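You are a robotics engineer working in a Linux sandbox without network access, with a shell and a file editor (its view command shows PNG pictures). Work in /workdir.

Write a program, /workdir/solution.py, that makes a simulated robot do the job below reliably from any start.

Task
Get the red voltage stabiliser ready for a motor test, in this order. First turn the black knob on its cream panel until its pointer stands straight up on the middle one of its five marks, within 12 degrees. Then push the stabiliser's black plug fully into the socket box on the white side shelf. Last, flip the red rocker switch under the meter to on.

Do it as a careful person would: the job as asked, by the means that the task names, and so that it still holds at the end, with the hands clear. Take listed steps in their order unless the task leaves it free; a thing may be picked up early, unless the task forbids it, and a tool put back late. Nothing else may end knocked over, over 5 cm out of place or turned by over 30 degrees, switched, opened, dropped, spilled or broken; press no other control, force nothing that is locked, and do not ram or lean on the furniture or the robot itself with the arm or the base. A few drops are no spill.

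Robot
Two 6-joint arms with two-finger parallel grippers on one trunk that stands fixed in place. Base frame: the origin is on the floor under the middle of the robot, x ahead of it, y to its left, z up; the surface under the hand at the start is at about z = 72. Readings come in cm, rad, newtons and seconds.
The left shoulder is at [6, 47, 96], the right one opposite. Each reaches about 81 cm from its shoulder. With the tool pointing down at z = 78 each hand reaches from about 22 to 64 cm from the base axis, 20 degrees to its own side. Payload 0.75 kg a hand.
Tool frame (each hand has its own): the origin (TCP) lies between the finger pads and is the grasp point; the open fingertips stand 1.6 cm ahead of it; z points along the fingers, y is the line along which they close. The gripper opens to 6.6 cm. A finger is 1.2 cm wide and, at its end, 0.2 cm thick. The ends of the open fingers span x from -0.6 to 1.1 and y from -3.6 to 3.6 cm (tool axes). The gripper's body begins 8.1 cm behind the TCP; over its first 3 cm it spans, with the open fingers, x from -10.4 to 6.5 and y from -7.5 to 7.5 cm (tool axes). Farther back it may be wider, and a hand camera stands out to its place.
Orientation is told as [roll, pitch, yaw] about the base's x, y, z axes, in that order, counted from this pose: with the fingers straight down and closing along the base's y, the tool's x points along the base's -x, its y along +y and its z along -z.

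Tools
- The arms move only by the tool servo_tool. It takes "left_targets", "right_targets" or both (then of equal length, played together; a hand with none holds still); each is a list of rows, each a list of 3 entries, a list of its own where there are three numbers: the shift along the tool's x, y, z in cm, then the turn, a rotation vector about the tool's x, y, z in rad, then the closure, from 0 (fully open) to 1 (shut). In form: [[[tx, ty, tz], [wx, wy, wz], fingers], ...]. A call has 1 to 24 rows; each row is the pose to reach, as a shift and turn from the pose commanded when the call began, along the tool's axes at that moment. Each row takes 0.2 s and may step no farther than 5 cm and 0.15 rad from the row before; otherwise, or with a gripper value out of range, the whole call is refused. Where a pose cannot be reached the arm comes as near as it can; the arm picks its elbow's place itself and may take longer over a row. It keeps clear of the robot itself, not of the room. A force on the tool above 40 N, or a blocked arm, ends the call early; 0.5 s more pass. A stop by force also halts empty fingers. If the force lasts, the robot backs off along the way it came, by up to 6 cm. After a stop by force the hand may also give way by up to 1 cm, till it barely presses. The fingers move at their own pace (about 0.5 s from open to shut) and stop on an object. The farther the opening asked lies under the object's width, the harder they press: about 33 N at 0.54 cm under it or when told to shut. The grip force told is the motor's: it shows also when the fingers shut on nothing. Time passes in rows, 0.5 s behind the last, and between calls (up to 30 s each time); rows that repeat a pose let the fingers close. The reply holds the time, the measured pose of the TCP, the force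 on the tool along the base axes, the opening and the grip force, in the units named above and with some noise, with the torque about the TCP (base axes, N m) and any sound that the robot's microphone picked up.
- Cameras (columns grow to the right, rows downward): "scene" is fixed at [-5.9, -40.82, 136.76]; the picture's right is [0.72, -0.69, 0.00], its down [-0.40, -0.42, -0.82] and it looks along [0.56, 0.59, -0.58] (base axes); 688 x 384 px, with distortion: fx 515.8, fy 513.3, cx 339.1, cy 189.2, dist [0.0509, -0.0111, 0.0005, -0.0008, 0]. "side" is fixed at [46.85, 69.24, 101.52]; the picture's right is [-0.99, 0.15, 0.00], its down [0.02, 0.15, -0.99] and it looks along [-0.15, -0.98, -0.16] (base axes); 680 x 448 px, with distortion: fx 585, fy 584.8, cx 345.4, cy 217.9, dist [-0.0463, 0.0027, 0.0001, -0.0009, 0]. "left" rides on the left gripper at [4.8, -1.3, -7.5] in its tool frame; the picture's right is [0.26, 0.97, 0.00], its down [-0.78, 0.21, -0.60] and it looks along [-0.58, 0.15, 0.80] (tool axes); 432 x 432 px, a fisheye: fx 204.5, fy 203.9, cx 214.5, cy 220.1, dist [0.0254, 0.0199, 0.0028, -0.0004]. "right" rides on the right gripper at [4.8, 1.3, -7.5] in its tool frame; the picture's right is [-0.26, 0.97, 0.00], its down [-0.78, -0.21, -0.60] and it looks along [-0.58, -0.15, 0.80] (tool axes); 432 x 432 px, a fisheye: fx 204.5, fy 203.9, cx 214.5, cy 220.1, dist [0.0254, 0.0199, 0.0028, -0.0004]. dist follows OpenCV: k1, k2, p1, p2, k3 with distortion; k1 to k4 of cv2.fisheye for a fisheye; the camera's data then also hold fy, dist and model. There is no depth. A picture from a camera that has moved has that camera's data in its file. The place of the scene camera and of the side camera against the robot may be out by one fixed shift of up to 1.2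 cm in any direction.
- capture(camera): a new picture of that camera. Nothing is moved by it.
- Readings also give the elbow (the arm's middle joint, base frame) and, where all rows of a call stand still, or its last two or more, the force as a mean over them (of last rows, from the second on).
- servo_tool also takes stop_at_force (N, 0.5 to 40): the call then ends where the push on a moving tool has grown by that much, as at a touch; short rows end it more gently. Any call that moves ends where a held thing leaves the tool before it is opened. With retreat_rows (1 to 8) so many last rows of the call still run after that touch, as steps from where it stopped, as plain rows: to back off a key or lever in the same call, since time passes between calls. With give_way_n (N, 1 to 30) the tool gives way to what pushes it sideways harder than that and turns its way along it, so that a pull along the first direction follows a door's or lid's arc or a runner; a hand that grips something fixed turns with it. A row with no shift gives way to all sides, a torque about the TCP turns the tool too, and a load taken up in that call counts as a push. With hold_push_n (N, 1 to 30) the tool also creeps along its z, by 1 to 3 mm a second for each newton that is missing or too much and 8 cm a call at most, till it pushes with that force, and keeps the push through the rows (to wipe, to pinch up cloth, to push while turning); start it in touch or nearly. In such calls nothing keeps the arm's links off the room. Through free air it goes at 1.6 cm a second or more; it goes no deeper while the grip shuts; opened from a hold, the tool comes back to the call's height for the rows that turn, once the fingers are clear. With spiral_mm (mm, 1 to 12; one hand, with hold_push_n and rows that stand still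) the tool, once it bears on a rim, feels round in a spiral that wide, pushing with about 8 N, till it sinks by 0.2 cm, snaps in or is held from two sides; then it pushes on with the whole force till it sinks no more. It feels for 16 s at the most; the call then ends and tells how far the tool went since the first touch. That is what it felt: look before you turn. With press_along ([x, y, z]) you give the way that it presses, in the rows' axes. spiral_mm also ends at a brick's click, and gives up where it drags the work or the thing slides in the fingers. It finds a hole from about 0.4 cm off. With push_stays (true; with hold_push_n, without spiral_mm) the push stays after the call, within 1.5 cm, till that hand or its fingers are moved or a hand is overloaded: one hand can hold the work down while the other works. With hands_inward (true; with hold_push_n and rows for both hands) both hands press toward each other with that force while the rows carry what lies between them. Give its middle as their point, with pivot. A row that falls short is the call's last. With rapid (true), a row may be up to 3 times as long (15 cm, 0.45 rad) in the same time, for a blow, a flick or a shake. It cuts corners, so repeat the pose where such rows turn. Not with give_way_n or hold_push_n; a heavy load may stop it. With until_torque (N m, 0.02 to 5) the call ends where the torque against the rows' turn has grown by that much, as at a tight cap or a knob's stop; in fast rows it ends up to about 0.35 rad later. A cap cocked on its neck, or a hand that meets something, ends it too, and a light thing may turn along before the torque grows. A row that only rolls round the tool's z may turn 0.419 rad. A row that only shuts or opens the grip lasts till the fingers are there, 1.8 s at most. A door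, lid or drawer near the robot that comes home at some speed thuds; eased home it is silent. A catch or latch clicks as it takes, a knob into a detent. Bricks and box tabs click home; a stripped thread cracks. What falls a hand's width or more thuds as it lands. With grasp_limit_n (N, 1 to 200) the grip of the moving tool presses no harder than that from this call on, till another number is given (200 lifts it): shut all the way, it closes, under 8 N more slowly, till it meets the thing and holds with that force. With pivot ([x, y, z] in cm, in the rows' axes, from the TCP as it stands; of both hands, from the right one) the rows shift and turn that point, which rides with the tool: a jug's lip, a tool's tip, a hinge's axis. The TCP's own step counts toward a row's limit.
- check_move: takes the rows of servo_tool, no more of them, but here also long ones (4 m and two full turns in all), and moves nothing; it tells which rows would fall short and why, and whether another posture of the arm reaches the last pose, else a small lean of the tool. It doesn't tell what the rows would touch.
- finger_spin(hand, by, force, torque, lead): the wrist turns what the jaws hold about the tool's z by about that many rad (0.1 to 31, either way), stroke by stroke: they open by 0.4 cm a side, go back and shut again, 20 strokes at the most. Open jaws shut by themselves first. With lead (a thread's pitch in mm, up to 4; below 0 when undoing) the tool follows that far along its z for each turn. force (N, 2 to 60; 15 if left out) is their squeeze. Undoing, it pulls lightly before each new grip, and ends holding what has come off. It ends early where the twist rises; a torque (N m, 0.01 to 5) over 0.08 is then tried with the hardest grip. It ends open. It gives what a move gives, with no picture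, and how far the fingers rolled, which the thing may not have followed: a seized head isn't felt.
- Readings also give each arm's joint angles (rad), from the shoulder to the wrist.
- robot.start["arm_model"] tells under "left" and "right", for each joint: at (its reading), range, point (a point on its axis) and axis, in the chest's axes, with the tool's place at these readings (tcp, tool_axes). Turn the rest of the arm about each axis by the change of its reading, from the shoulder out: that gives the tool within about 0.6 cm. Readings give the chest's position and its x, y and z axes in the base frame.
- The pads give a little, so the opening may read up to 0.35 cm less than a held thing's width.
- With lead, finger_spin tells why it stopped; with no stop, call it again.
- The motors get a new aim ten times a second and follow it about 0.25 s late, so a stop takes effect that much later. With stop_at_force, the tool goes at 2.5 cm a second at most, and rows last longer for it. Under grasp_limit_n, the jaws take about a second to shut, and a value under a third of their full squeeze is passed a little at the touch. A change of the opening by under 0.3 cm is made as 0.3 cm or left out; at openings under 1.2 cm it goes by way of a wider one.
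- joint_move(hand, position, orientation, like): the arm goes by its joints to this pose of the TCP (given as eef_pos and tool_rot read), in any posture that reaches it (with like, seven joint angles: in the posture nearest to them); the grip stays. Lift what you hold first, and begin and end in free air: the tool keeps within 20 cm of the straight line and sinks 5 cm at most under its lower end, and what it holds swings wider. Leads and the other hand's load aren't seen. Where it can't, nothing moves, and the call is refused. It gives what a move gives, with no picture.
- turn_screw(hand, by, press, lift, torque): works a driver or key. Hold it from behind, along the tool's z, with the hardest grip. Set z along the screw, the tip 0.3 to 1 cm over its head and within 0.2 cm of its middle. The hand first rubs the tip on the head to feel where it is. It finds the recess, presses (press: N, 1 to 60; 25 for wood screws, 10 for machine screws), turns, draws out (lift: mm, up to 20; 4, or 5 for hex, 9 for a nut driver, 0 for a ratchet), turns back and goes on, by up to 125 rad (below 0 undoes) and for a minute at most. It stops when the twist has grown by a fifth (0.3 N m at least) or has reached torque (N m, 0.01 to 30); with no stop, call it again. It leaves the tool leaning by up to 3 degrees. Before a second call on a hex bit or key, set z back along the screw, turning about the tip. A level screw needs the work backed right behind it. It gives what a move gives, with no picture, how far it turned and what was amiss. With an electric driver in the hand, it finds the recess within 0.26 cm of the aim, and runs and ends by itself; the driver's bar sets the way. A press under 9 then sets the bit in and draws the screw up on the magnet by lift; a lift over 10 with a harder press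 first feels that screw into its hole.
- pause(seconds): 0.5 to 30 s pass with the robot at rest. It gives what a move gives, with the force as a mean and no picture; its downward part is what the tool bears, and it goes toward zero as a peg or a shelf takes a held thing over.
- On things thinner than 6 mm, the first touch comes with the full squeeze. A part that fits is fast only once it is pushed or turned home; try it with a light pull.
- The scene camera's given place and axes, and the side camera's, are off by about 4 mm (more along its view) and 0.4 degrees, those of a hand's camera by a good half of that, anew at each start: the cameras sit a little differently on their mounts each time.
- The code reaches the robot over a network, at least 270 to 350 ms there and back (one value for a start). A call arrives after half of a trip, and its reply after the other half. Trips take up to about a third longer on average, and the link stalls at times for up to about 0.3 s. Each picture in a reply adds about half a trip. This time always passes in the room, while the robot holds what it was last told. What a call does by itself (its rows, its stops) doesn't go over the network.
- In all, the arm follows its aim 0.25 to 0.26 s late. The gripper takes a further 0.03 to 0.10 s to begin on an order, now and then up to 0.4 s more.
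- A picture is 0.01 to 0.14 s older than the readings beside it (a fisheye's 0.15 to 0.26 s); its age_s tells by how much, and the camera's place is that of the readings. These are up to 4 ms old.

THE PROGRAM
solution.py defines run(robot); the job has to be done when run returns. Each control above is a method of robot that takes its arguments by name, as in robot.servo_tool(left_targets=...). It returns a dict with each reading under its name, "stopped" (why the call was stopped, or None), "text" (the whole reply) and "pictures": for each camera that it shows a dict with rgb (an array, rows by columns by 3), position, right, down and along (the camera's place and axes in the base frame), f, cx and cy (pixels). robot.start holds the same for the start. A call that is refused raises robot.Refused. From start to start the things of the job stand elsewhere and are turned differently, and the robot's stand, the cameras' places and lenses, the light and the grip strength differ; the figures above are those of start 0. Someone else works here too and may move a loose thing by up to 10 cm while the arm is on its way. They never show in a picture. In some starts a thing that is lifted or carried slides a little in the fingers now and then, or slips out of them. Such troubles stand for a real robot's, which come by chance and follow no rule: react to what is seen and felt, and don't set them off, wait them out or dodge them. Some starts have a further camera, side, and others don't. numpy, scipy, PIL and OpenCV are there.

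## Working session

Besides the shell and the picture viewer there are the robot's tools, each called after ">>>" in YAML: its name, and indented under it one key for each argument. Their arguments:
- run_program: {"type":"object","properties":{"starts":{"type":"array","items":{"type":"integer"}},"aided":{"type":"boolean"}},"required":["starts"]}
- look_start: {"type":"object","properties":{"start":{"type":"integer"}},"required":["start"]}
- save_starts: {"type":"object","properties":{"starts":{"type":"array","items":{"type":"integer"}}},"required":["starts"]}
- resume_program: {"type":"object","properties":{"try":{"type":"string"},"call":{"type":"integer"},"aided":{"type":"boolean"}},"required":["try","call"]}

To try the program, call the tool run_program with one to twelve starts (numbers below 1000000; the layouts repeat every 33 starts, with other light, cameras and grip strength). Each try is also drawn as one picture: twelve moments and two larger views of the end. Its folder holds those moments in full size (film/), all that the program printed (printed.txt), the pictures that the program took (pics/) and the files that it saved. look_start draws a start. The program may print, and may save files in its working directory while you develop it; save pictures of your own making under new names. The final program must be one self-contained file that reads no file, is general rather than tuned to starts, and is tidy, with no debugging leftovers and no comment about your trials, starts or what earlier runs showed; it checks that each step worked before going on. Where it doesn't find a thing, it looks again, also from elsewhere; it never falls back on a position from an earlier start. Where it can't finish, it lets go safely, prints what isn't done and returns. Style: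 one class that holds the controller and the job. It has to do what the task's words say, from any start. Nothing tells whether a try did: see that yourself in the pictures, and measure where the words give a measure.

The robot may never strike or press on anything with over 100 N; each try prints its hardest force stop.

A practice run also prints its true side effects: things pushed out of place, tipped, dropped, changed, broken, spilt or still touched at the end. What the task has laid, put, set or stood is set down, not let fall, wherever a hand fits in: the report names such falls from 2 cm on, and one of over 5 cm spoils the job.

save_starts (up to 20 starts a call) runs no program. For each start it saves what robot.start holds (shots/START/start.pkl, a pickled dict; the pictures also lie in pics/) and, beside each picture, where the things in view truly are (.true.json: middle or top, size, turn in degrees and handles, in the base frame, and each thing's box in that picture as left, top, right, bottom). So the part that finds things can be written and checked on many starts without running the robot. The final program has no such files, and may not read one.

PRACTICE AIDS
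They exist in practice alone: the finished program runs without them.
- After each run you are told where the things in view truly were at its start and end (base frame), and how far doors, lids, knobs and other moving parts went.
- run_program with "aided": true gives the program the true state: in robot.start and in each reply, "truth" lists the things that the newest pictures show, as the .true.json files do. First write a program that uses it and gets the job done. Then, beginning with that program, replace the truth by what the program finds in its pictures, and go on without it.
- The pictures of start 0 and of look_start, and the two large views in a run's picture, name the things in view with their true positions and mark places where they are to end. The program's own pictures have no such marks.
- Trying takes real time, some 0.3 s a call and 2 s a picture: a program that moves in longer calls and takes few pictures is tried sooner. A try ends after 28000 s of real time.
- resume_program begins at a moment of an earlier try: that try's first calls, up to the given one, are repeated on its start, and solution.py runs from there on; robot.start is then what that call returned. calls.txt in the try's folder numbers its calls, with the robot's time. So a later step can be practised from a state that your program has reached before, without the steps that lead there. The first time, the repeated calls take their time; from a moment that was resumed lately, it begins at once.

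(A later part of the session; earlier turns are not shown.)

```bash
cd /workdir; cat src/30_arm* src/40_control*
```

```text
# ---------------------------------------------------------------------------- the arms
# Joints, from the shoulder out: waist, shoulder, elbow, forearm roll, wrist pitch, wrist roll.

# How far the command has to lead each joint while its angle falls (first row) or rises.
# Lifting at the shoulder takes a lead that grows with the reach; it is given for 57 cm.
LAG = np.array([[-3, -33, -7, -5, -8, -3], [3, 10, 10, 3, 3, 5]]) / 1000
STRAIGHT = 0.12  # a wrist that is bent less than this can't be steered by poses of the tool


def camera_place(pic):
    left, _, right = np.linalg.svd(np.column_stack([pic["right"], pic["down"], pic["along"]]))
    return pose(pic["position"], left @ right)


def tool_reading(readings, hand):
    turn = Rotation.from_euler("xyz", readings[hand + "_tool_rot"]).as_matrix()
    return pose(readings[hand + "_eef_pos"], turn @ TOOL_DOWN)


def describe_arm(start, hand):
    """The arm's build, and its state as the controller keeps it."""
    model = start["arm_model"][hand]
    points, axes = np.array(model["point"]), np.array(model["axis"])
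    upper, fore, tool = points[3] - points[1], points[5] - points[3], model["tcp"] - points[5]
    sign = np.sign([axes[0, 2], 1, 1, axes[4] @ fore, 1, axes[6] @ tool])
    heading = sign[0] * model["at"][0]
    aim = tool_reading(start, hand)
    return SimpleNamespace(
        hand=hand, sign=sign, shoulder=points[1] + start["chest position"],
        links=np.linalg.norm([upper, fore, tool], axis=1),
        crook=np.arctan2(upper[:2] @ (np.cos(heading), np.sin(heading)), upper[2]) - model["at"][1],
        limits=np.sort(np.delete(model["range"], 2, 0) * sign[:, None], 1),
        told_mount=inv(aim) @ camera_place(start["pictures"][hand]), mount=None,
        offset=np.zeros(6), calibrated=False, lag=LAG.copy(), aim=aim, closure=0.0, holding=0.0)


def chain(arm, q):
    """Tool poses, elbows and wrists for rows of joint angles."""
    q = np.atleast_2d(q)

    def link(length, slope):
        return length * np.column_stack([np.sin(slope) * np.cos(q[:, 0]),
                                         np.sin(slope) * np.sin(q[:, 0]), np.cos(slope)])

    elbows = arm.shoulder + link(arm.links[0], q[:, 1] + arm.crook)
    wrists = elbows + link(arm.links[1], q[:, 1] + q[:, 2])
    turns = (Rotation.from_euler("ZY", np.column_stack([q[:, 0], q[:, 1] + q[:, 2]]))
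             * Rotation.from_euler("ZYZ", q[:, 3:])).as_matrix()
    tools = np.tile(np.eye(4), (len(q), 1, 1))
    tools[:, :3, :3], tools[:, :3, 3] = turns, wrists + arm.links[2] * turns[:, :, 2]
    return tools, elbows, wrists


def forward(arm, q):
    return chain(arm, q)[0][0]


def twist(A, B):
    """The shift and turn from pose A to pose B, in A's axes."""
    step = inv(A) @ B
    return np.r_[step[:3, 3], rotvec(step)]


def polished(arm, q, T):
    """The joint angles q, corrected a little so that they give the tool pose T."""
    tools = chain(arm, np.vstack([q, q + 1e-5 * np.eye(6)]))[0]
    weight = np.repeat([1.0, 20.0], 3)
    slopes = np.array([twist(tools[0], tool) * weight for tool in tools[1:]]) / 1e-5
    return q + np.linalg.solve(slopes @ slopes.T + 4 * np.eye(6), slopes @ (twist(tools[0], T) * weight))


def slack(arm, q):
    """How far the joints are from their stops and the elbow from being too straight.

    A stretched arm reads its own friction as a force that is large enough to stop it.
    """
    read = q - arm.offset
    return min((read - arm.limits[:, 0]).min(), (arm.limits[:, 1] - read).min(),
               (read[2] - arm.crook - 0.6) / 2)


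def postures(arm, T, margin=0.04):
    """The joint angles, with the wrist bent either way, that give the tool pose T."""
    upper, fore, tool = arm.links
    wrist = T[:3, 3] - tool * T[:3, 2] - arm.shoulder
    span = np.linalg.norm(wrist)
    if not 10 < span < upper + fore - 0.05:
        return []
    heading = np.arctan2(wrist[1], wrist[0])
    lift = np.arccos(wrist[2] / span) - np.arccos((upper ** 2 + span ** 2 - fore ** 2) / (2 * upper * span))
    bend = np.pi - np.arccos((upper ** 2 + fore ** 2 - span ** 2) / (2 * upper * fore))
    M = (pose(turn=UP * heading) @ pose(turn=(0, lift + bend, 0)))[:3, :3].T @ T[:3, :3]
    both = [np.array([heading, lift - arm.crook, bend + arm.crook,
                      np.arctan2(way * M[1, 2], way * M[0, 2]), way * np.arccos(np.clip(M[2, 2], -1, 1)),
                      np.arctan2(way * M[2, 1], -way * M[2, 0])]) for way in (1, -1)]
    return [q for q in both if slack(arm, q) >= margin]


def follow(arm, q, poses, margin=0.0):
    """The joint angles through these poses from q on, or None if the arm can't follow them."""
    path = []
    for T in poses:
        options = [p for p in postures(arm, T, margin) if np.abs(p - q).max() < 0.7]
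        if not options:
            return None
        q = options[0]
        path.append(q)


def line(A, B, step=0.7, turn=0.05):
    """Poses along the straight way from A (left out) to B."""
    count = int(max(np.divide(gap(A, B), (step, turn)))) + 1
    return [blend(A, B, (k + 1) / count) for k in range(count)]


def joint_line(arm, a, b, step=3.0, turn=0.11):
    tools = chain(arm, np.linspace(a, b, 7))[0]
    far, angle = 6 * np.max([gap(A, B) for A, B in zip(tools, tools[1:])], 0)
    count = int(max(far / step, angle / turn, np.abs(b - a).max() / 0.2)) + 1
    return np.linspace(a, b, count + 1)[1:]


def balls(arm, q, opening):
    """Spheres (centres for each row of q, radii) that fill the arm; 13 for fingers and load first."""
    finger = [(0.25, 0.1, 1.1, 0.5), (0, 0.3, -0.8, 1), (-1, 0.6, -3.3, 1.2), (1, 0.6, -3.3, 1.2),
              (-1.8, 1, -5.8, 1.4), (1.8, 1, -5.8, 1.4)]
    hand = np.array(
        [(x, side * (opening / 2 + y), z, r) for side in (-1, 1) for x, y, z, r in finger]
        + [(1.2, 0, 2, 2) if arm.holding else (0, 0, -9, 1)]
        + [(x, y, -9.6, 1.6) for x in (-1.8, 1.8) for y in (-6.2, -3, 0, 3, 6.2)]
        + [(x, y, z, 1.5) for y in (-1.1, 1.1) for x, z in ((-9, -10.3), (-7, -9.6), (-8.6, -12.5))]
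        + [(5, arm.told_mount[1, 3], -8.3, 1.7), (0, 0, -13, 3.5), (0, 0, -17, 3.3), (-5, 0, -13, 2)])
    tools, elbows, wrists = chain(arm, q)
    t = np.linspace(0, 1, 7)[:, None]
    centres = np.concatenate([hand[:, :3] @ tools[:, :3, :3].transpose(0, 2, 1) + tools[:, None, :3, 3],
                              elbows[:, None] + t * (wrists - elbows)[:, None],
                              arm.shoulder + t[3:] * (elbows - arm.shoulder)[:, None]], 1)
    return centres, np.r_[hand[:, 3], np.full(11, 3.5)]


def aimed(target, heading, pitch, distance):
    """A tool pose that points at a target from this far, with the camera on its lower side."""
    level = np.array([np.cos(heading), np.sin(heading), 0])
    z = level * np.cos(pitch) - UP * np.sin(pitch)
    return facing(target - distance * z, z, -level - UP)


def rests(arm):
    """Tool poses, high up and near the shoulder, in which an arm is out of the way."""
    inward = -np.sign(arm.shoulder[1])
    return [aimed(arm.shoulder + (reach * np.cos(turn), inward * reach * np.sin(turn), 8), inward * turn, 75 * DEG, 0)
            for turn in (0.4, 0.7, 1.0) for reach in (23, 19)]


def backed(T, distance):
    return T @ pose((0, 0, -distance))


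def lifted(T, height):
    return pose(UP * height) @ T


def bearing(v):
    return np.arctan2(v[1], v[0])


class Job:
    """Controls the two arms and does the job with them.

    Joint angles and tool poses in here are the true ones: the readings plus the joint offsets
    that the hand cameras have shown. A step that can't be finished raises RuntimeError.
    """

    def __init__(self, robot):
        self.robot, self.now = robot, robot.start
        self.left, self.right = self.arms = [describe_arm(robot.start, hand) for hand in HANDS]
        self.panel = self.socket = self.grip = self.plug_place = None
        self.sightings, self.false_sockets, self.heard = [], [], []
        self.knob_set = self.latched = self.powered = False
        self.restands = 0

    # ------------------------------------------------------------------------ moving

    def joints(self, arm, reading=None):
        reading = tool_reading(self.now, arm.hand) if reading is None else reading
        return polished(arm, np.delete(self.now[arm.hand + "_joint angles"], 2) * arm.sign, reading) + arm.offset

    def tool(self, arm):
        return forward(arm, self.joints(arm))

    def opening(self, arm):
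        return self.now[arm.hand + "_opening"]

    def held(self, arm):
        """The pose of the plug in this hand."""
        return self.tool(arm) @ inv(self.grip)

    def take_reply(self, arm, reply, aim):
        """Keep track of the command, the sounds and the load; tells whether the move ran to its end.

        The plug snaps as it goes home and pops if it comes out again.
        """
        self.now = reply
        arm.aim = tool_reading(reply, arm.hand) if reply["stopped"] else aim
        for sound in re.findall(r"\w+", " ".join(re.findall(r"(?m)^heard(.*)", reply["text"]))):
            self.heard.append(sound)
            self.latched = {"snap": True, "pop": False}.get(sound, self.latched)
        if arm.holding and self.opening(arm) < arm.holding - 0.5:
            arm.holding, self.plug_place = 0, self.held(arm)[:3, 3]
            raise RuntimeError("the plug has slipped out of the fingers")
        return not reply["stopped"]

    def send(self, arm, poses):
        """Command these poses, one a row; tells whether all of them were played."""
        steps, self.heard = [], []
        for A, B in zip([arm.aim] + poses, poses):
            steps += line(A, B, 4.8, 0.145)
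        for first in range(0, len(steps), 24):
            part = steps[first:first + 24]
            rows = [twist(arm.aim, T).reshape(2, 3).tolist() + [arm.closure] for T in part]
            if not self.take_reply(arm, self.robot.servo_tool(**{arm.hand + "_targets": rows}), part[-1]):
                return False
            if "out of reach" in self.now["text"]:
                # Where the command has ended is unknown, so set it anew.
                arm.aim = tool_reading(self.now, arm.hand)
                self.swing(arm, self.joints(arm))
                return False
        return True

    def swing(self, arm, q):
        """Go by the joints to a posture close by."""
        command = q - arm.offset + arm.lag.mean(0)
        T = forward(arm, command)
        reply = self.robot.joint_move(
            hand=arm.hand, position=T[:3, 3].tolist(), like=np.insert(command * arm.sign, 2, 0).tolist(),
            orientation=Rotation.from_matrix(T[:3, :3] @ TOOL_DOWN).as_euler("xyz").tolist())
        return self.take_reply(arm, reply, T)

    def drive(self, arm, path, free=True):
        """Play a path of joint angles, with each joint led by the lag that its friction causes.

        In free air, what is left of the way at the end corrects the lags.
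        """
        turned, way, commands = self.joints(arm), np.zeros(6), []
        for q, tool in zip(path, chain(arm, path)[0]):
            way = np.where(np.abs(q - turned) > 0.0015, np.sign(q - turned), way)
            turned = np.where((q - turned) * way > 0, q, turned)
            reach, lag = np.linalg.norm((tool[:3, 3] - arm.shoulder)[:2]), arm.lag.copy()
            lag[0, 1] *= reach / 57
            commands.append(q - arm.offset + lag.mean(0) + way * (lag[1] - lag[0]) / 2)
        played = self.send(arm, list(chain(arm, commands + commands[-1:] * 2)[0]))
        if played and free and reach > 35 and not self.heard:
            short = (path[-1] - self.joints(arm)) * (0.6, 0.8, 0.6, 0.15, 0.25, 0.15)
            arm.lag = np.clip(arm.lag + short * [way < 0, way > 0], LAG - 0.02, LAG + 0.02)
        return played

    def glide(self, arm, *goals, free=True, step=0.7):
        """Move the tool along straight lines, by this far a row."""
        poses = [T for A, B in zip((self.tool(arm),) + goals, goals) for T in line(A, B, step)]
        path = follow(arm, self.joints(arm), poses)
        if path is None:
            raise RuntimeError(f"the {arm.hand} arm can't follow a straight line")
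        return self.drive(arm, path, free)

    def settle(self, arm, goal, within=0.2, point=(0, 0, 0), tries=5):
        """Go straight to a pose and correct with the big joints until a point of the tool is there."""
        self.glide(arm, goal)
        for _ in range(tries):
            q = self.joints(arm)
            places = chain(arm, np.vstack([q, q + 1e-4 * np.eye(6)[:3]]))[0] @ np.r_[point, 1]
            miss = apply(goal, point) - places[0, :3]
            if np.linalg.norm(miss) < within or self.heard:
                return
            q[:3] += np.linalg.solve((places[1:, :3] - places[0, :3]).T / 1e-4, miss)
            self.drive(arm, [q])

    def set_fingers(self, arm, opening):
        closure = 1 - opening / WIDE
        if closure != arm.closure:
            arm.closure = closure
            self.send(arm, [arm.aim] * 4)

    def let_go(self, arm, opening=WIDE):
        """Stop pushing, open the fingers and draw them back."""
        self.drive(arm, [self.joints(arm)], free=False)
        arm.holding = 0
        self.set_fingers(arm, opening)
        self.withdraw(arm)

    def withdraw(self, arm):
        """Draw the fingers back, or else up, and open them wide."""
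        tool = self.tool(arm)
        for goal in (backed(tool, 4), lifted(backed(tool, 2.5), 2), backed(tool, 2), lifted(tool, 2)):
            path = follow(arm, self.joints(arm), line(tool, goal))
            if path is not None and self.drive(arm, path):
                break
        self.set_fingers(arm, WIDE)

    def clearance(self, arm, path, reaching=False, floor=LOOSE_HEIGHT):
        """The free room round the arm at each posture.

        With `reaching`, the fingers and what they hold don't count. Up to `floor` over the bench
        there may be loose things.
        """
        centres, radii = balls(arm, path, arm.holding or WIDE * (1 - arm.closure))
        boxes = [(np.eye(4), (-20, -58, 78), (17.6, 58, 84))]
        if self.panel is not None:
            boxes += [(self.panel, *CASE), (self.panel, KNOB - (1.9, 1.9, 0), KNOB + (1.9, 1.9, 2.4))]
        if self.socket is not None:
            boxes += [(self.socket, (-4.7, -4.7, -9), (4.7, 4.7, 0)), (self.socket, *PIPE)]
        room = np.min([box_distance(centres, *box) for box in boxes], 0)
        other = self.right if arm is self.left else self.left
        others, other_radii = balls(other, self.joints(other), WIDE)
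        apart = np.linalg.norm(centres[:, :, None] - others[0], axis=-1) - other_radii - 2
        room = np.min([room, apart.min(-1), centres[..., 2] - BENCH - floor], 0) - radii
        return room[:, 13 * reaching:].min(1)

    def route(self, arm, goal, want):
        """A path of joint angles to `goal` that keeps `want` clear, or nearly what its ends have."""
        start = self.joints(arm)
        ends, rooms = chain(arm, [start, goal])[0], self.clearance(arm, [start, goal])

        def through(*stops):
            stops = [q for q in stops if q is not None]
            path = np.vstack([joint_line(arm, a, b) for a, b in zip(stops, stops[1:])])
            away = np.linalg.norm(chain(arm, path)[0][:, None, :3, 3] - ends[:, :3, 3], axis=-1)
            need = np.minimum((rooms - 0.3 + 0.15 * away).min(1), want)
            return path if (self.clearance(arm, path) >= need).all() else None

        def raised_from(q, back, up):
            path = follow(arm, q, line(forward(arm, q), lifted(backed(forward(arm, q), back), up), 2), 0.03)
            return None if path is None or back + up == 0 else path[-1]

        lifts = [(0, 0), (5, 0), (3, 5), (0, 10), (6, 12)]
        for via in [None] + postures(arm, rests(arm)[0])[:1]:
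            for first, last in sorted(itertools.product(lifts, lifts), key=np.sum):
                path = through(start, raised_from(start, *first), via, raised_from(goal, *last), goal)
                if path is not None:
                    return path
        random = np.random.default_rng(0)
        for spread in np.linspace(0.1, 0.6, 150):
            via = (start + goal) / 2 + spread * random.normal(size=6)
            if slack(arm, via) > 0.05:
                path = through(start, raised_from(start, 4, 2), via, raised_from(goal, 4, 2), goal)
                if path is not None:
                    return path
        return None

    def margin(self, arm):
        """The room to keep: more while the arm's offsets aren't known."""
        return 2.5 if arm.calibrated else 4.5

    def cruise(self, arm, path):
        """Play a path in free air. Rows can't take the wrist through its straight posture, so it swings there."""
        bend = np.r_[self.joints(arm)[4], path[:, 4]] - arm.offset[4]
        across = np.flatnonzero(bend[1:] * np.sign(bend[0]) < -STRAIGHT)
        if not len(across):
            return self.drive(arm, path)
        last = across[0]
        first = max(np.flatnonzero(bend[:last + 1] * np.sign(bend[0]) > STRAIGHT), default=0)
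        return ((first == 0 or self.drive(arm, path[:first])) and self.swing(arm, path[last])
                and self.cruise(arm, path[min(last + 1, len(path) - 1):]))

    def travel(self, arm, goal):
        """Go to a posture through free air; tells whether there was a way."""
        for _ in range(3):
            path = self.route(arm, goal, self.margin(arm))
            if path is None:
                return False
            self.cruise(arm, path)
            if self.now["stopped"]:
                raise RuntimeError(f"the {arm.hand} arm met something on its way")
            if np.abs(self.joints(arm) - goal).max() < 0.3:
                return True
        return False

    def visit(self, arm, poses, room=None):
        """Go to the first of these tool poses that is in reach and has room."""
        room = self.margin(arm) - 1 if room is None else room
        for T in poses:
            options = [q for q in postures(arm, T) if abs(q[3]) < 2.2 and abs(q[4]) > 1.5 * STRAIGHT]
            for q in sorted(options, key=lambda q: np.abs(q - self.joints(arm)).sum()):
                if self.clearance(arm, q)[0] >= room and self.travel(arm, q):
                    return True
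        return False

    def park(self, arm):
        """Draw the arm back, out of the other one's way."""
        if min(gap(self.tool(arm), T)[0] for T in rests(arm)) > 3 and not self.visit(arm, rests(arm), 5):
            raise RuntimeError(f"the {arm.hand} arm has no way back")

    def plan(self, arm, poses, floor=LOOSE_HEIGHT, least=0.4):
        """The best way to lead the tool through these poses with `least` room: merit and first posture."""
        best = -np.inf, None
        steps = [T for A, B in zip(poses, poses[1:]) for T in line(A, B, 2, 0.15)]
        for q in postures(arm, poses[0]):
            path = follow(arm, q, steps, 0.05)
            if path is None:
                continue
            path = np.vstack([q, path])
            room = self.clearance(arm, path, True, floor).min()
            if room > least:
                straight_wrist = max(0.3 - np.abs(path[:, 4]).min(), 0)
                stretched = max(0.2 - min(slack(arm, p) for p in path), 0)
                merit = min(room, 2) - 8 * straight_wrist - 8 * stretched - 0.4 * np.abs(path[:, 3]).max()
                best = max(best, (merit, q), key=lambda option: option[0])
        return best
```

```bash
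cd /workdir; cat src/50_look* src/60_knob* src/65_find*
```

```text
    # ------------------------------------------------------------------------ looking

    def hand_view(self, arm, pic):
        q = self.joints(arm, camera_place(pic) @ inv(arm.told_mount))
        view = make_view(pic, forward(arm, q) @ arm.mount)
        view.arm, view.read = arm, q - arm.offset
        hide_fingers(view, forward(arm, q), self.opening(arm))
        return view

    def look(self, arm):
        return self.hand_view(arm, self.robot.capture(camera=arm.hand)["pictures"][arm.hand])

    def room_views(self):
        """What the fixed cameras show now."""
        pics = [self.robot.capture(camera=name)["pictures"][name]
                for name in self.robot.start["pictures"] if name not in HANDS]
        return [make_view(pic, camera_place(pic)) for pic in pics]

    def view_from(self, arm, target, heading, turns, pitches, distances):
        """Point the hand at a target from the first of these sides that is in reach."""
        return self.visit(arm, [aimed(target, heading + turn * DEG, pitch * DEG, distance)
                                for distance in distances for turn in turns for pitch in pitches])

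    def fit(self, view, shape, guess, spread, radius):
        """Find a shape near a guess: gives its pose and how well it fits."""
        T, fit, shown = locate(view, shape, guess, spread, radius)
        return T, fit * min(shown + 0.5, 1)

    def fit_mount(self, arm):
        """Find out from the open fingers in its picture where the camera sits on the hand."""
        view = make_view(self.robot.start["pictures"][arm.hand], arm.told_mount)
        shifts = itertools.product(np.linspace(-0.6, 0.6, 5), np.linspace(-0.6, 0.6, 5), (-0.4, 0, 0.4))
        fits = [refine(view, finger_shape, T, [0.25] * 3 + [0.005] * 3, np.eye(4))
                for _, T, _ in search(view, finger_shape, [pose(shift) for shift in shifts], 1, 3, 1)]
        T, fit, _ = max(fits, key=lambda found: found[1])
        arm.mount = inv(T) @ arm.told_mount if fit > 0.55 else arm.told_mount

    def calibrate(self):
        """Fit both arms' joint offsets, and the level panel and socket, to all sightings."""
        def placed(T, change):
            return pose(T[:3, 3] + change[:3], pose(turn=UP * change[3])[:3, :3] @ T[:3, :3])

        def misses(x):
            things = {"panel": placed(self.panel, x[12:16]), "socket": placed(self.socket, x[16:])}
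            rows = [x[:12] / 0.03, x[12:] / np.tile((5, 5, 5, 0.3), 2),
                    [(things["panel"][2, 3] - BENCH) / 0.3, (things["socket"][2, 3] - SOCKET_TOP) / 0.4]]
            for arm, read, name, seen in self.sightings:
                T = forward(arm, read + (x[:6] if arm is self.left else x[6:12])) @ arm.mount @ seen
                middle = pose((0, 8 * (name == "panel"), 0))
                spread = np.repeat([0.06 + 0.006 * np.linalg.norm(seen[:3, 3]), 0.012], 3)
                miss = twist(things[name] @ middle, T @ middle) / spread
                rows.append(miss / (1 + (miss / 3) ** 2) ** 0.25)
            return np.concatenate(rows)

        x = least_squares(misses, np.r_[self.left.offset, self.right.offset, np.zeros(8)]).x
        self.left.offset, self.right.offset = x[:6], x[6:12]
        self.panel, self.socket = placed(self.panel, x[12:16]), placed(self.socket, x[16:])

    def note(self, view, name, T):
        """Take a sighting into the calibration; gives the thing's pose as this view now has it."""
        seen = inv(view.place) @ T
        self.sightings.append((view.arm, view.read, name, seen))
        self.calibrate()
        view.arm.calibrated = True
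        view.place = forward(view.arm, view.read + view.arm.offset) @ view.arm.mount
        return view.place @ seen

    def sighted(self, name):
        return sum(sighting[2] == name for sighting in self.sightings)

    def forget(self, name):
        self.sightings = [sighting for sighting in self.sightings if sighting[2] != name]

    def see_panel(self, arm):
        """Look at the panel from where the hand is: gives the view and the panel's pose, or None."""
        view = self.look(arm)
        if not self.sighted("panel"):
            spread, radius = (4, 2, 4, 0.08, 0.25, 0.08), 90
        elif not arm.calibrated:
            spread, radius = (2, 2, 2, 0.08, 0.08, 0.08), 60
        else:
            spread, radius = (0.8, 0.8, 0.8, 0.04, 0.04, 0.04), 30
        T, fit = self.fit(view, panel_shape, self.panel, spread, radius)
        return view, self.note(view, "panel", T) if fit > 0.58 else None

    def panel_at_hand(self, arm):
        """The panel's pose as the hand sees it just before it touches a control."""
        panel = self.see_panel(arm)[1]
        if panel is None:
            raise RuntimeError("the panel isn't where it was")
        return panel

    def study_panel(self, arm):
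        """Look at the panel from afar and then from nearer, from other sides if it isn't found."""
        for distance, pitches in ((17, (50, 40, 60)), (9, (40, 50, 30))):
            for turns in ((0, 15, -15, 30, -30), (25, 45, 60), (-25, -45, -60)):
                target, heading = apply(self.panel, (0, 8, 0)), bearing(-self.panel[:3, 2])
                if (self.view_from(arm, target, heading, turns, pitches, (distance, distance + 4))
                        and self.see_panel(arm)[1] is not None):
                    break
            else:
                self.forget("panel")
                raise RuntimeError("the stabiliser's panel wasn't found")

    def read_panel(self, arm, reader, spot):
        """What `reader` makes of a spot on the panel, from where the hand is or else from other sides."""
        for side in (None, (0, 35), (15, 45), (-15, 45), (0, 55)):
            target, heading = apply(self.panel, spot), bearing(-self.panel[:3, 2])
            if side is None or self.view_from(arm, target, heading + side[0] * DEG,
                                              (0, 10, -10, 20, -20, 35, -35), side[1:], (6, 9)):
                view, panel = self.see_panel(arm)
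                reading = None if panel is None else reader(view, panel)
                if reading is not None:
                    return reading
        raise RuntimeError("the panel can't be read")

    def find_socket(self, views):
        """The likeliest socket in these pictures: level, its x axis pointing away from the stabiliser."""
        def near(point):
            return np.linalg.norm(point - self.panel[:3, 3]) < 55 and 18 < point[0] < 80

        stances = [pose(UP * SOCKET_TOP, UP * turn * DEG) for turn in range(0, 180, 10)]
        found = agreed([scan(view, socket_shape, stances, near, [1.5] * 3 + [0.05] * 3) for view in views], 0.35)
        if not found:
            raise RuntimeError("no socket is in sight")
        T = min(found, key=lambda T: sum(gap(T, U)[0] < 4 for U in self.false_sockets))
        return facing(T[:3, 3], UP, T[:3, 0] * np.sign(T[:3, 0] @ (T[:3, 3] - self.panel[:3, 3])))

    def see_socket(self, arm, view=None):
        view = view or self.look(arm)
        spread, radius = [([2] * 3 + [0.08, 0.08, 0.15], 60), ([0.6] * 3 + [0.03] * 3, 25),
                          ([0.25] * 3 + [0.01] * 3, 10)][min(self.sighted("socket"), 2)]
        T, fit = self.fit(view, socket_shape, self.socket, spread, radius)
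        return self.note(view, "socket", T) if fit > 0.5 else None

    def study_socket(self, arm):
        """Look at the socket from afar and then from nearer, from other sides if it isn't found."""
        for distance in (16, 7):
            for turns in ((0, 15, -15), (25, 40), (-25, -40)):
                target = self.socket[:3, 3]
                if (self.view_from(arm, target, bearing(target - arm.shoulder), turns, (55, 48, 65),
                                   (distance, distance + 3, distance + 6))
                        and self.see_socket(arm) is not None):
                    break
            else:
                self.forget("socket")
                self.false_sockets.append(self.socket)
                raise RuntimeError("the socket wasn't found")

    def survey(self):
        """Find the stabiliser and the socket roughly, unless a hand has seen them from close by."""
        if self.sighted("panel") and self.sighted("socket"):
            return
        if self.panel is None:
            views = [self.hand_view(self.arms[HANDS.index(name)], pic) if name in HANDS
                     else make_view(pic, camera_place(pic)) for name, pic in self.robot.start["pictures"].items()]
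        else:
            views = self.room_views() + [self.look(arm) for arm in self.arms] + self.side_views()
        if not self.sighted("panel"):
            self.panel = find_case(views)
        if not self.sighted("socket"):
            self.socket = self.find_socket(views)

    def side_views(self):
        """Pictures that each hand takes from high up, ahead and to its own side."""
        views = []
        for arm in self.arms:
            for turn in (50, 20):
                heading = -np.sign(arm.shoulder[1]) * turn * DEG
                place = arm.shoulder + (36 * np.cos(heading), 36 * np.sin(heading), 3)
                if self.view_from(arm, place, heading, (0,), (75, 65), (0, 4)):
                    views.append(self.look(arm))
            self.park(arm)
        return views

    # ------------------------------------------------------------------------ the knob

    def knob_plan(self, arm, panel, turn):
        """The best way to turn the knob clockwise: merit, first posture, pitch and middle roll."""
        options = []
        for pitch, middle in itertools.product((35, 28, 42), range(-30, 31, 10)):
            grips = [knob_grip(panel, pitch * DEG, middle * DEG + part * turn) for part in (0.5, 0.25, 0, -0.25, -0.5)]
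            merit, q = self.plan(arm, [backed(grips[0], 4)] + grips + [backed(grips[-1], 4)])
            options.append((merit - 0.01 * abs(middle) - 0.03 * abs(pitch - 35), q, pitch * DEG, middle * DEG))
        return max(options, key=lambda option: option[0])

    def turn_knob(self, arm, turn):
        _, q, pitch, middle = self.knob_plan(arm, self.panel, turn)
        if q is None or not self.travel(arm, q):
            raise RuntimeError("the knob is out of reach")
        panel = self.panel_at_hand(arm)
        grips = [knob_grip(panel, pitch, middle + part * turn) for part in np.linspace(0.5, -0.5, 9)]
        self.glide(arm, backed(grips[0], 1.5))
        self.settle(arm, grips[0])
        self.set_fingers(arm, SHUT)
        if 2.5 < self.opening(arm) < 4.2:
            self.glide(arm, *grips[1:], free=False)
        self.set_fingers(arm, WIDE)
        self.withdraw(arm)

    def set_knob(self):
        """Turn the knob stroke by stroke until its pointer is seen to stand straight up."""
        arm = max(self.arms, key=lambda arm: self.knob_plan(arm, self.panel, 40 * DEG)[0])
        self.study_panel(arm)
        for stroke in range(8):
            angle = self.read_panel(arm, pointer_angle, KNOB)
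            if abs(angle) < (5 if stroke < 5 else 8) * DEG:
                self.knob_set = True
                return
            self.turn_knob(arm, -angle / np.ceil(abs(angle) / (48 * DEG)))
        raise RuntimeError("the knob doesn't come to its middle mark")

    # ------------------------------------------------------------------------ finding the plug

    def plug_candidates(self, views, middle, radius, level=BENCH, leaning=False):
        """What looks like the plug round `middle`, upright or leaning, on the bench or on the shelf."""
        def within(point, more=0):
            aside = apply(inv(self.socket), point)[0]
            low, high = (-100, 6 if leaning else BENCH_EDGE + 1) if level == BENCH else (BENCH_EDGE, 9)
            return np.linalg.norm(point - middle) < radius and point[0] > 16 and low - more < aside < high + more

        leans = [(0.6 * np.cos(way), 0.6 * np.sin(way), 0) for way in np.arange(8) * 45 * DEG if leaning]
        stances = [pose(UP * (level + PIN_END - 0.4 * leaning), UP * turn * DEG) @ pose(turn=lean)
                   for turn in range(0, 360, 15) for lean in leans + [(0, 0, 0)]]
        spread = [1.5] * 3 + [0.15 if leaning else 0.05] * 3
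        found = agreed([[(fit, T) for fit, T in scan(view, plug_shape, stances, lambda p: within(p, 3), spread)
                         if within(T[:3, 3])] for view in views], 0.45)
        solids = [(self.panel, *CASE)] + [(self.socket, *box) for box in FURNITURE]
        return [T for T in found if min(box_distance(T[:3, 3], *solid) for solid in solids) > 0]

    def see_plug(self, view, guess, play=1):
        spread = play * np.array([0.6, 0.6, 0.35, 0.1, 0.06, 0.15])
        return self.fit(view, plug_shape, guess, spread, int(20 * play))

    def confirm_plug(self, arm, first, guess):
        """Look at a supposed plug from a second side: gives how well both pictures agree on it, and its pose."""
        target = guess[:3, 3]
        heading = bearing(target - first.place[:3, 3])
        if not self.view_from(arm, target, heading, (35, -35, 25, -25, 50, -50, 10, -10), (55, 65, 45), (7, 10, 14)):
            return 0, guess
        second, options = self.look(arm), []
        for turn in (0, np.pi):
            T, fit = self.see_plug(first, guess @ pose(turn=UP * turn))
            U, other = self.see_plug(second, T)
            far, askew = gap(T, U)
            options.append((fit + other - abs(fit - other) / 3 - 0.1 * far - 0.5 * askew, U))
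        return max(options, key=lambda option: option[0])

    def plug_sightings(self, arm, views):
        """Look where the hand last had the plug, where the fixed cameras show it, and then all round."""
        fallen = self.plug_place is not None
        places = [np.r_[self.plug_place[:2], BENCH + 2]] if fallen else []
        places += [T[:3, 3] for T in self.plug_candidates(views, self.panel[:3, 3], 50)[:2]]
        places += [apply(self.socket, (x, y, -1)) for x, y in ((-6, 9), (-6, -3), (-18, 11), (-18, 0), (-30, 11))]
        for tried, target in enumerate(places):
            if not self.view_from(arm, target, bearing(target - arm.shoulder),
                                  (0, 20, -20, 40, -40), (60, 50, 70), (10, 13, 18)):
                continue
            view = self.look(arm)
            ways = [(BENCH, False), (BENCH, True), (SHELF, True)][:3 if fallen or tried > 1 else 1]
            fits = [self.see_plug(view, T)
                    for way in ways for T in self.plug_candidates([view], target, 16, *way)[:3]]
            for guess, fit in sorted(fits, key=lambda found: -found[1])[:2]:
                if fit > 0.55:
                    yield self.confirm_plug(arm, view, guess)

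    def find_plug(self, arm, views):
        """The plug's pose: from the first sure sighting, or else from the best one."""
        best, plug = 1.0, None
        for score, T in self.plug_sightings(arm, views):
            if score > best:
                best, plug = score, T
            if best > 1.2:
                break
        if plug is None:
            raise RuntimeError("the plug wasn't found")
        self.plug_place = plug[:3, 3]
        return plug
```

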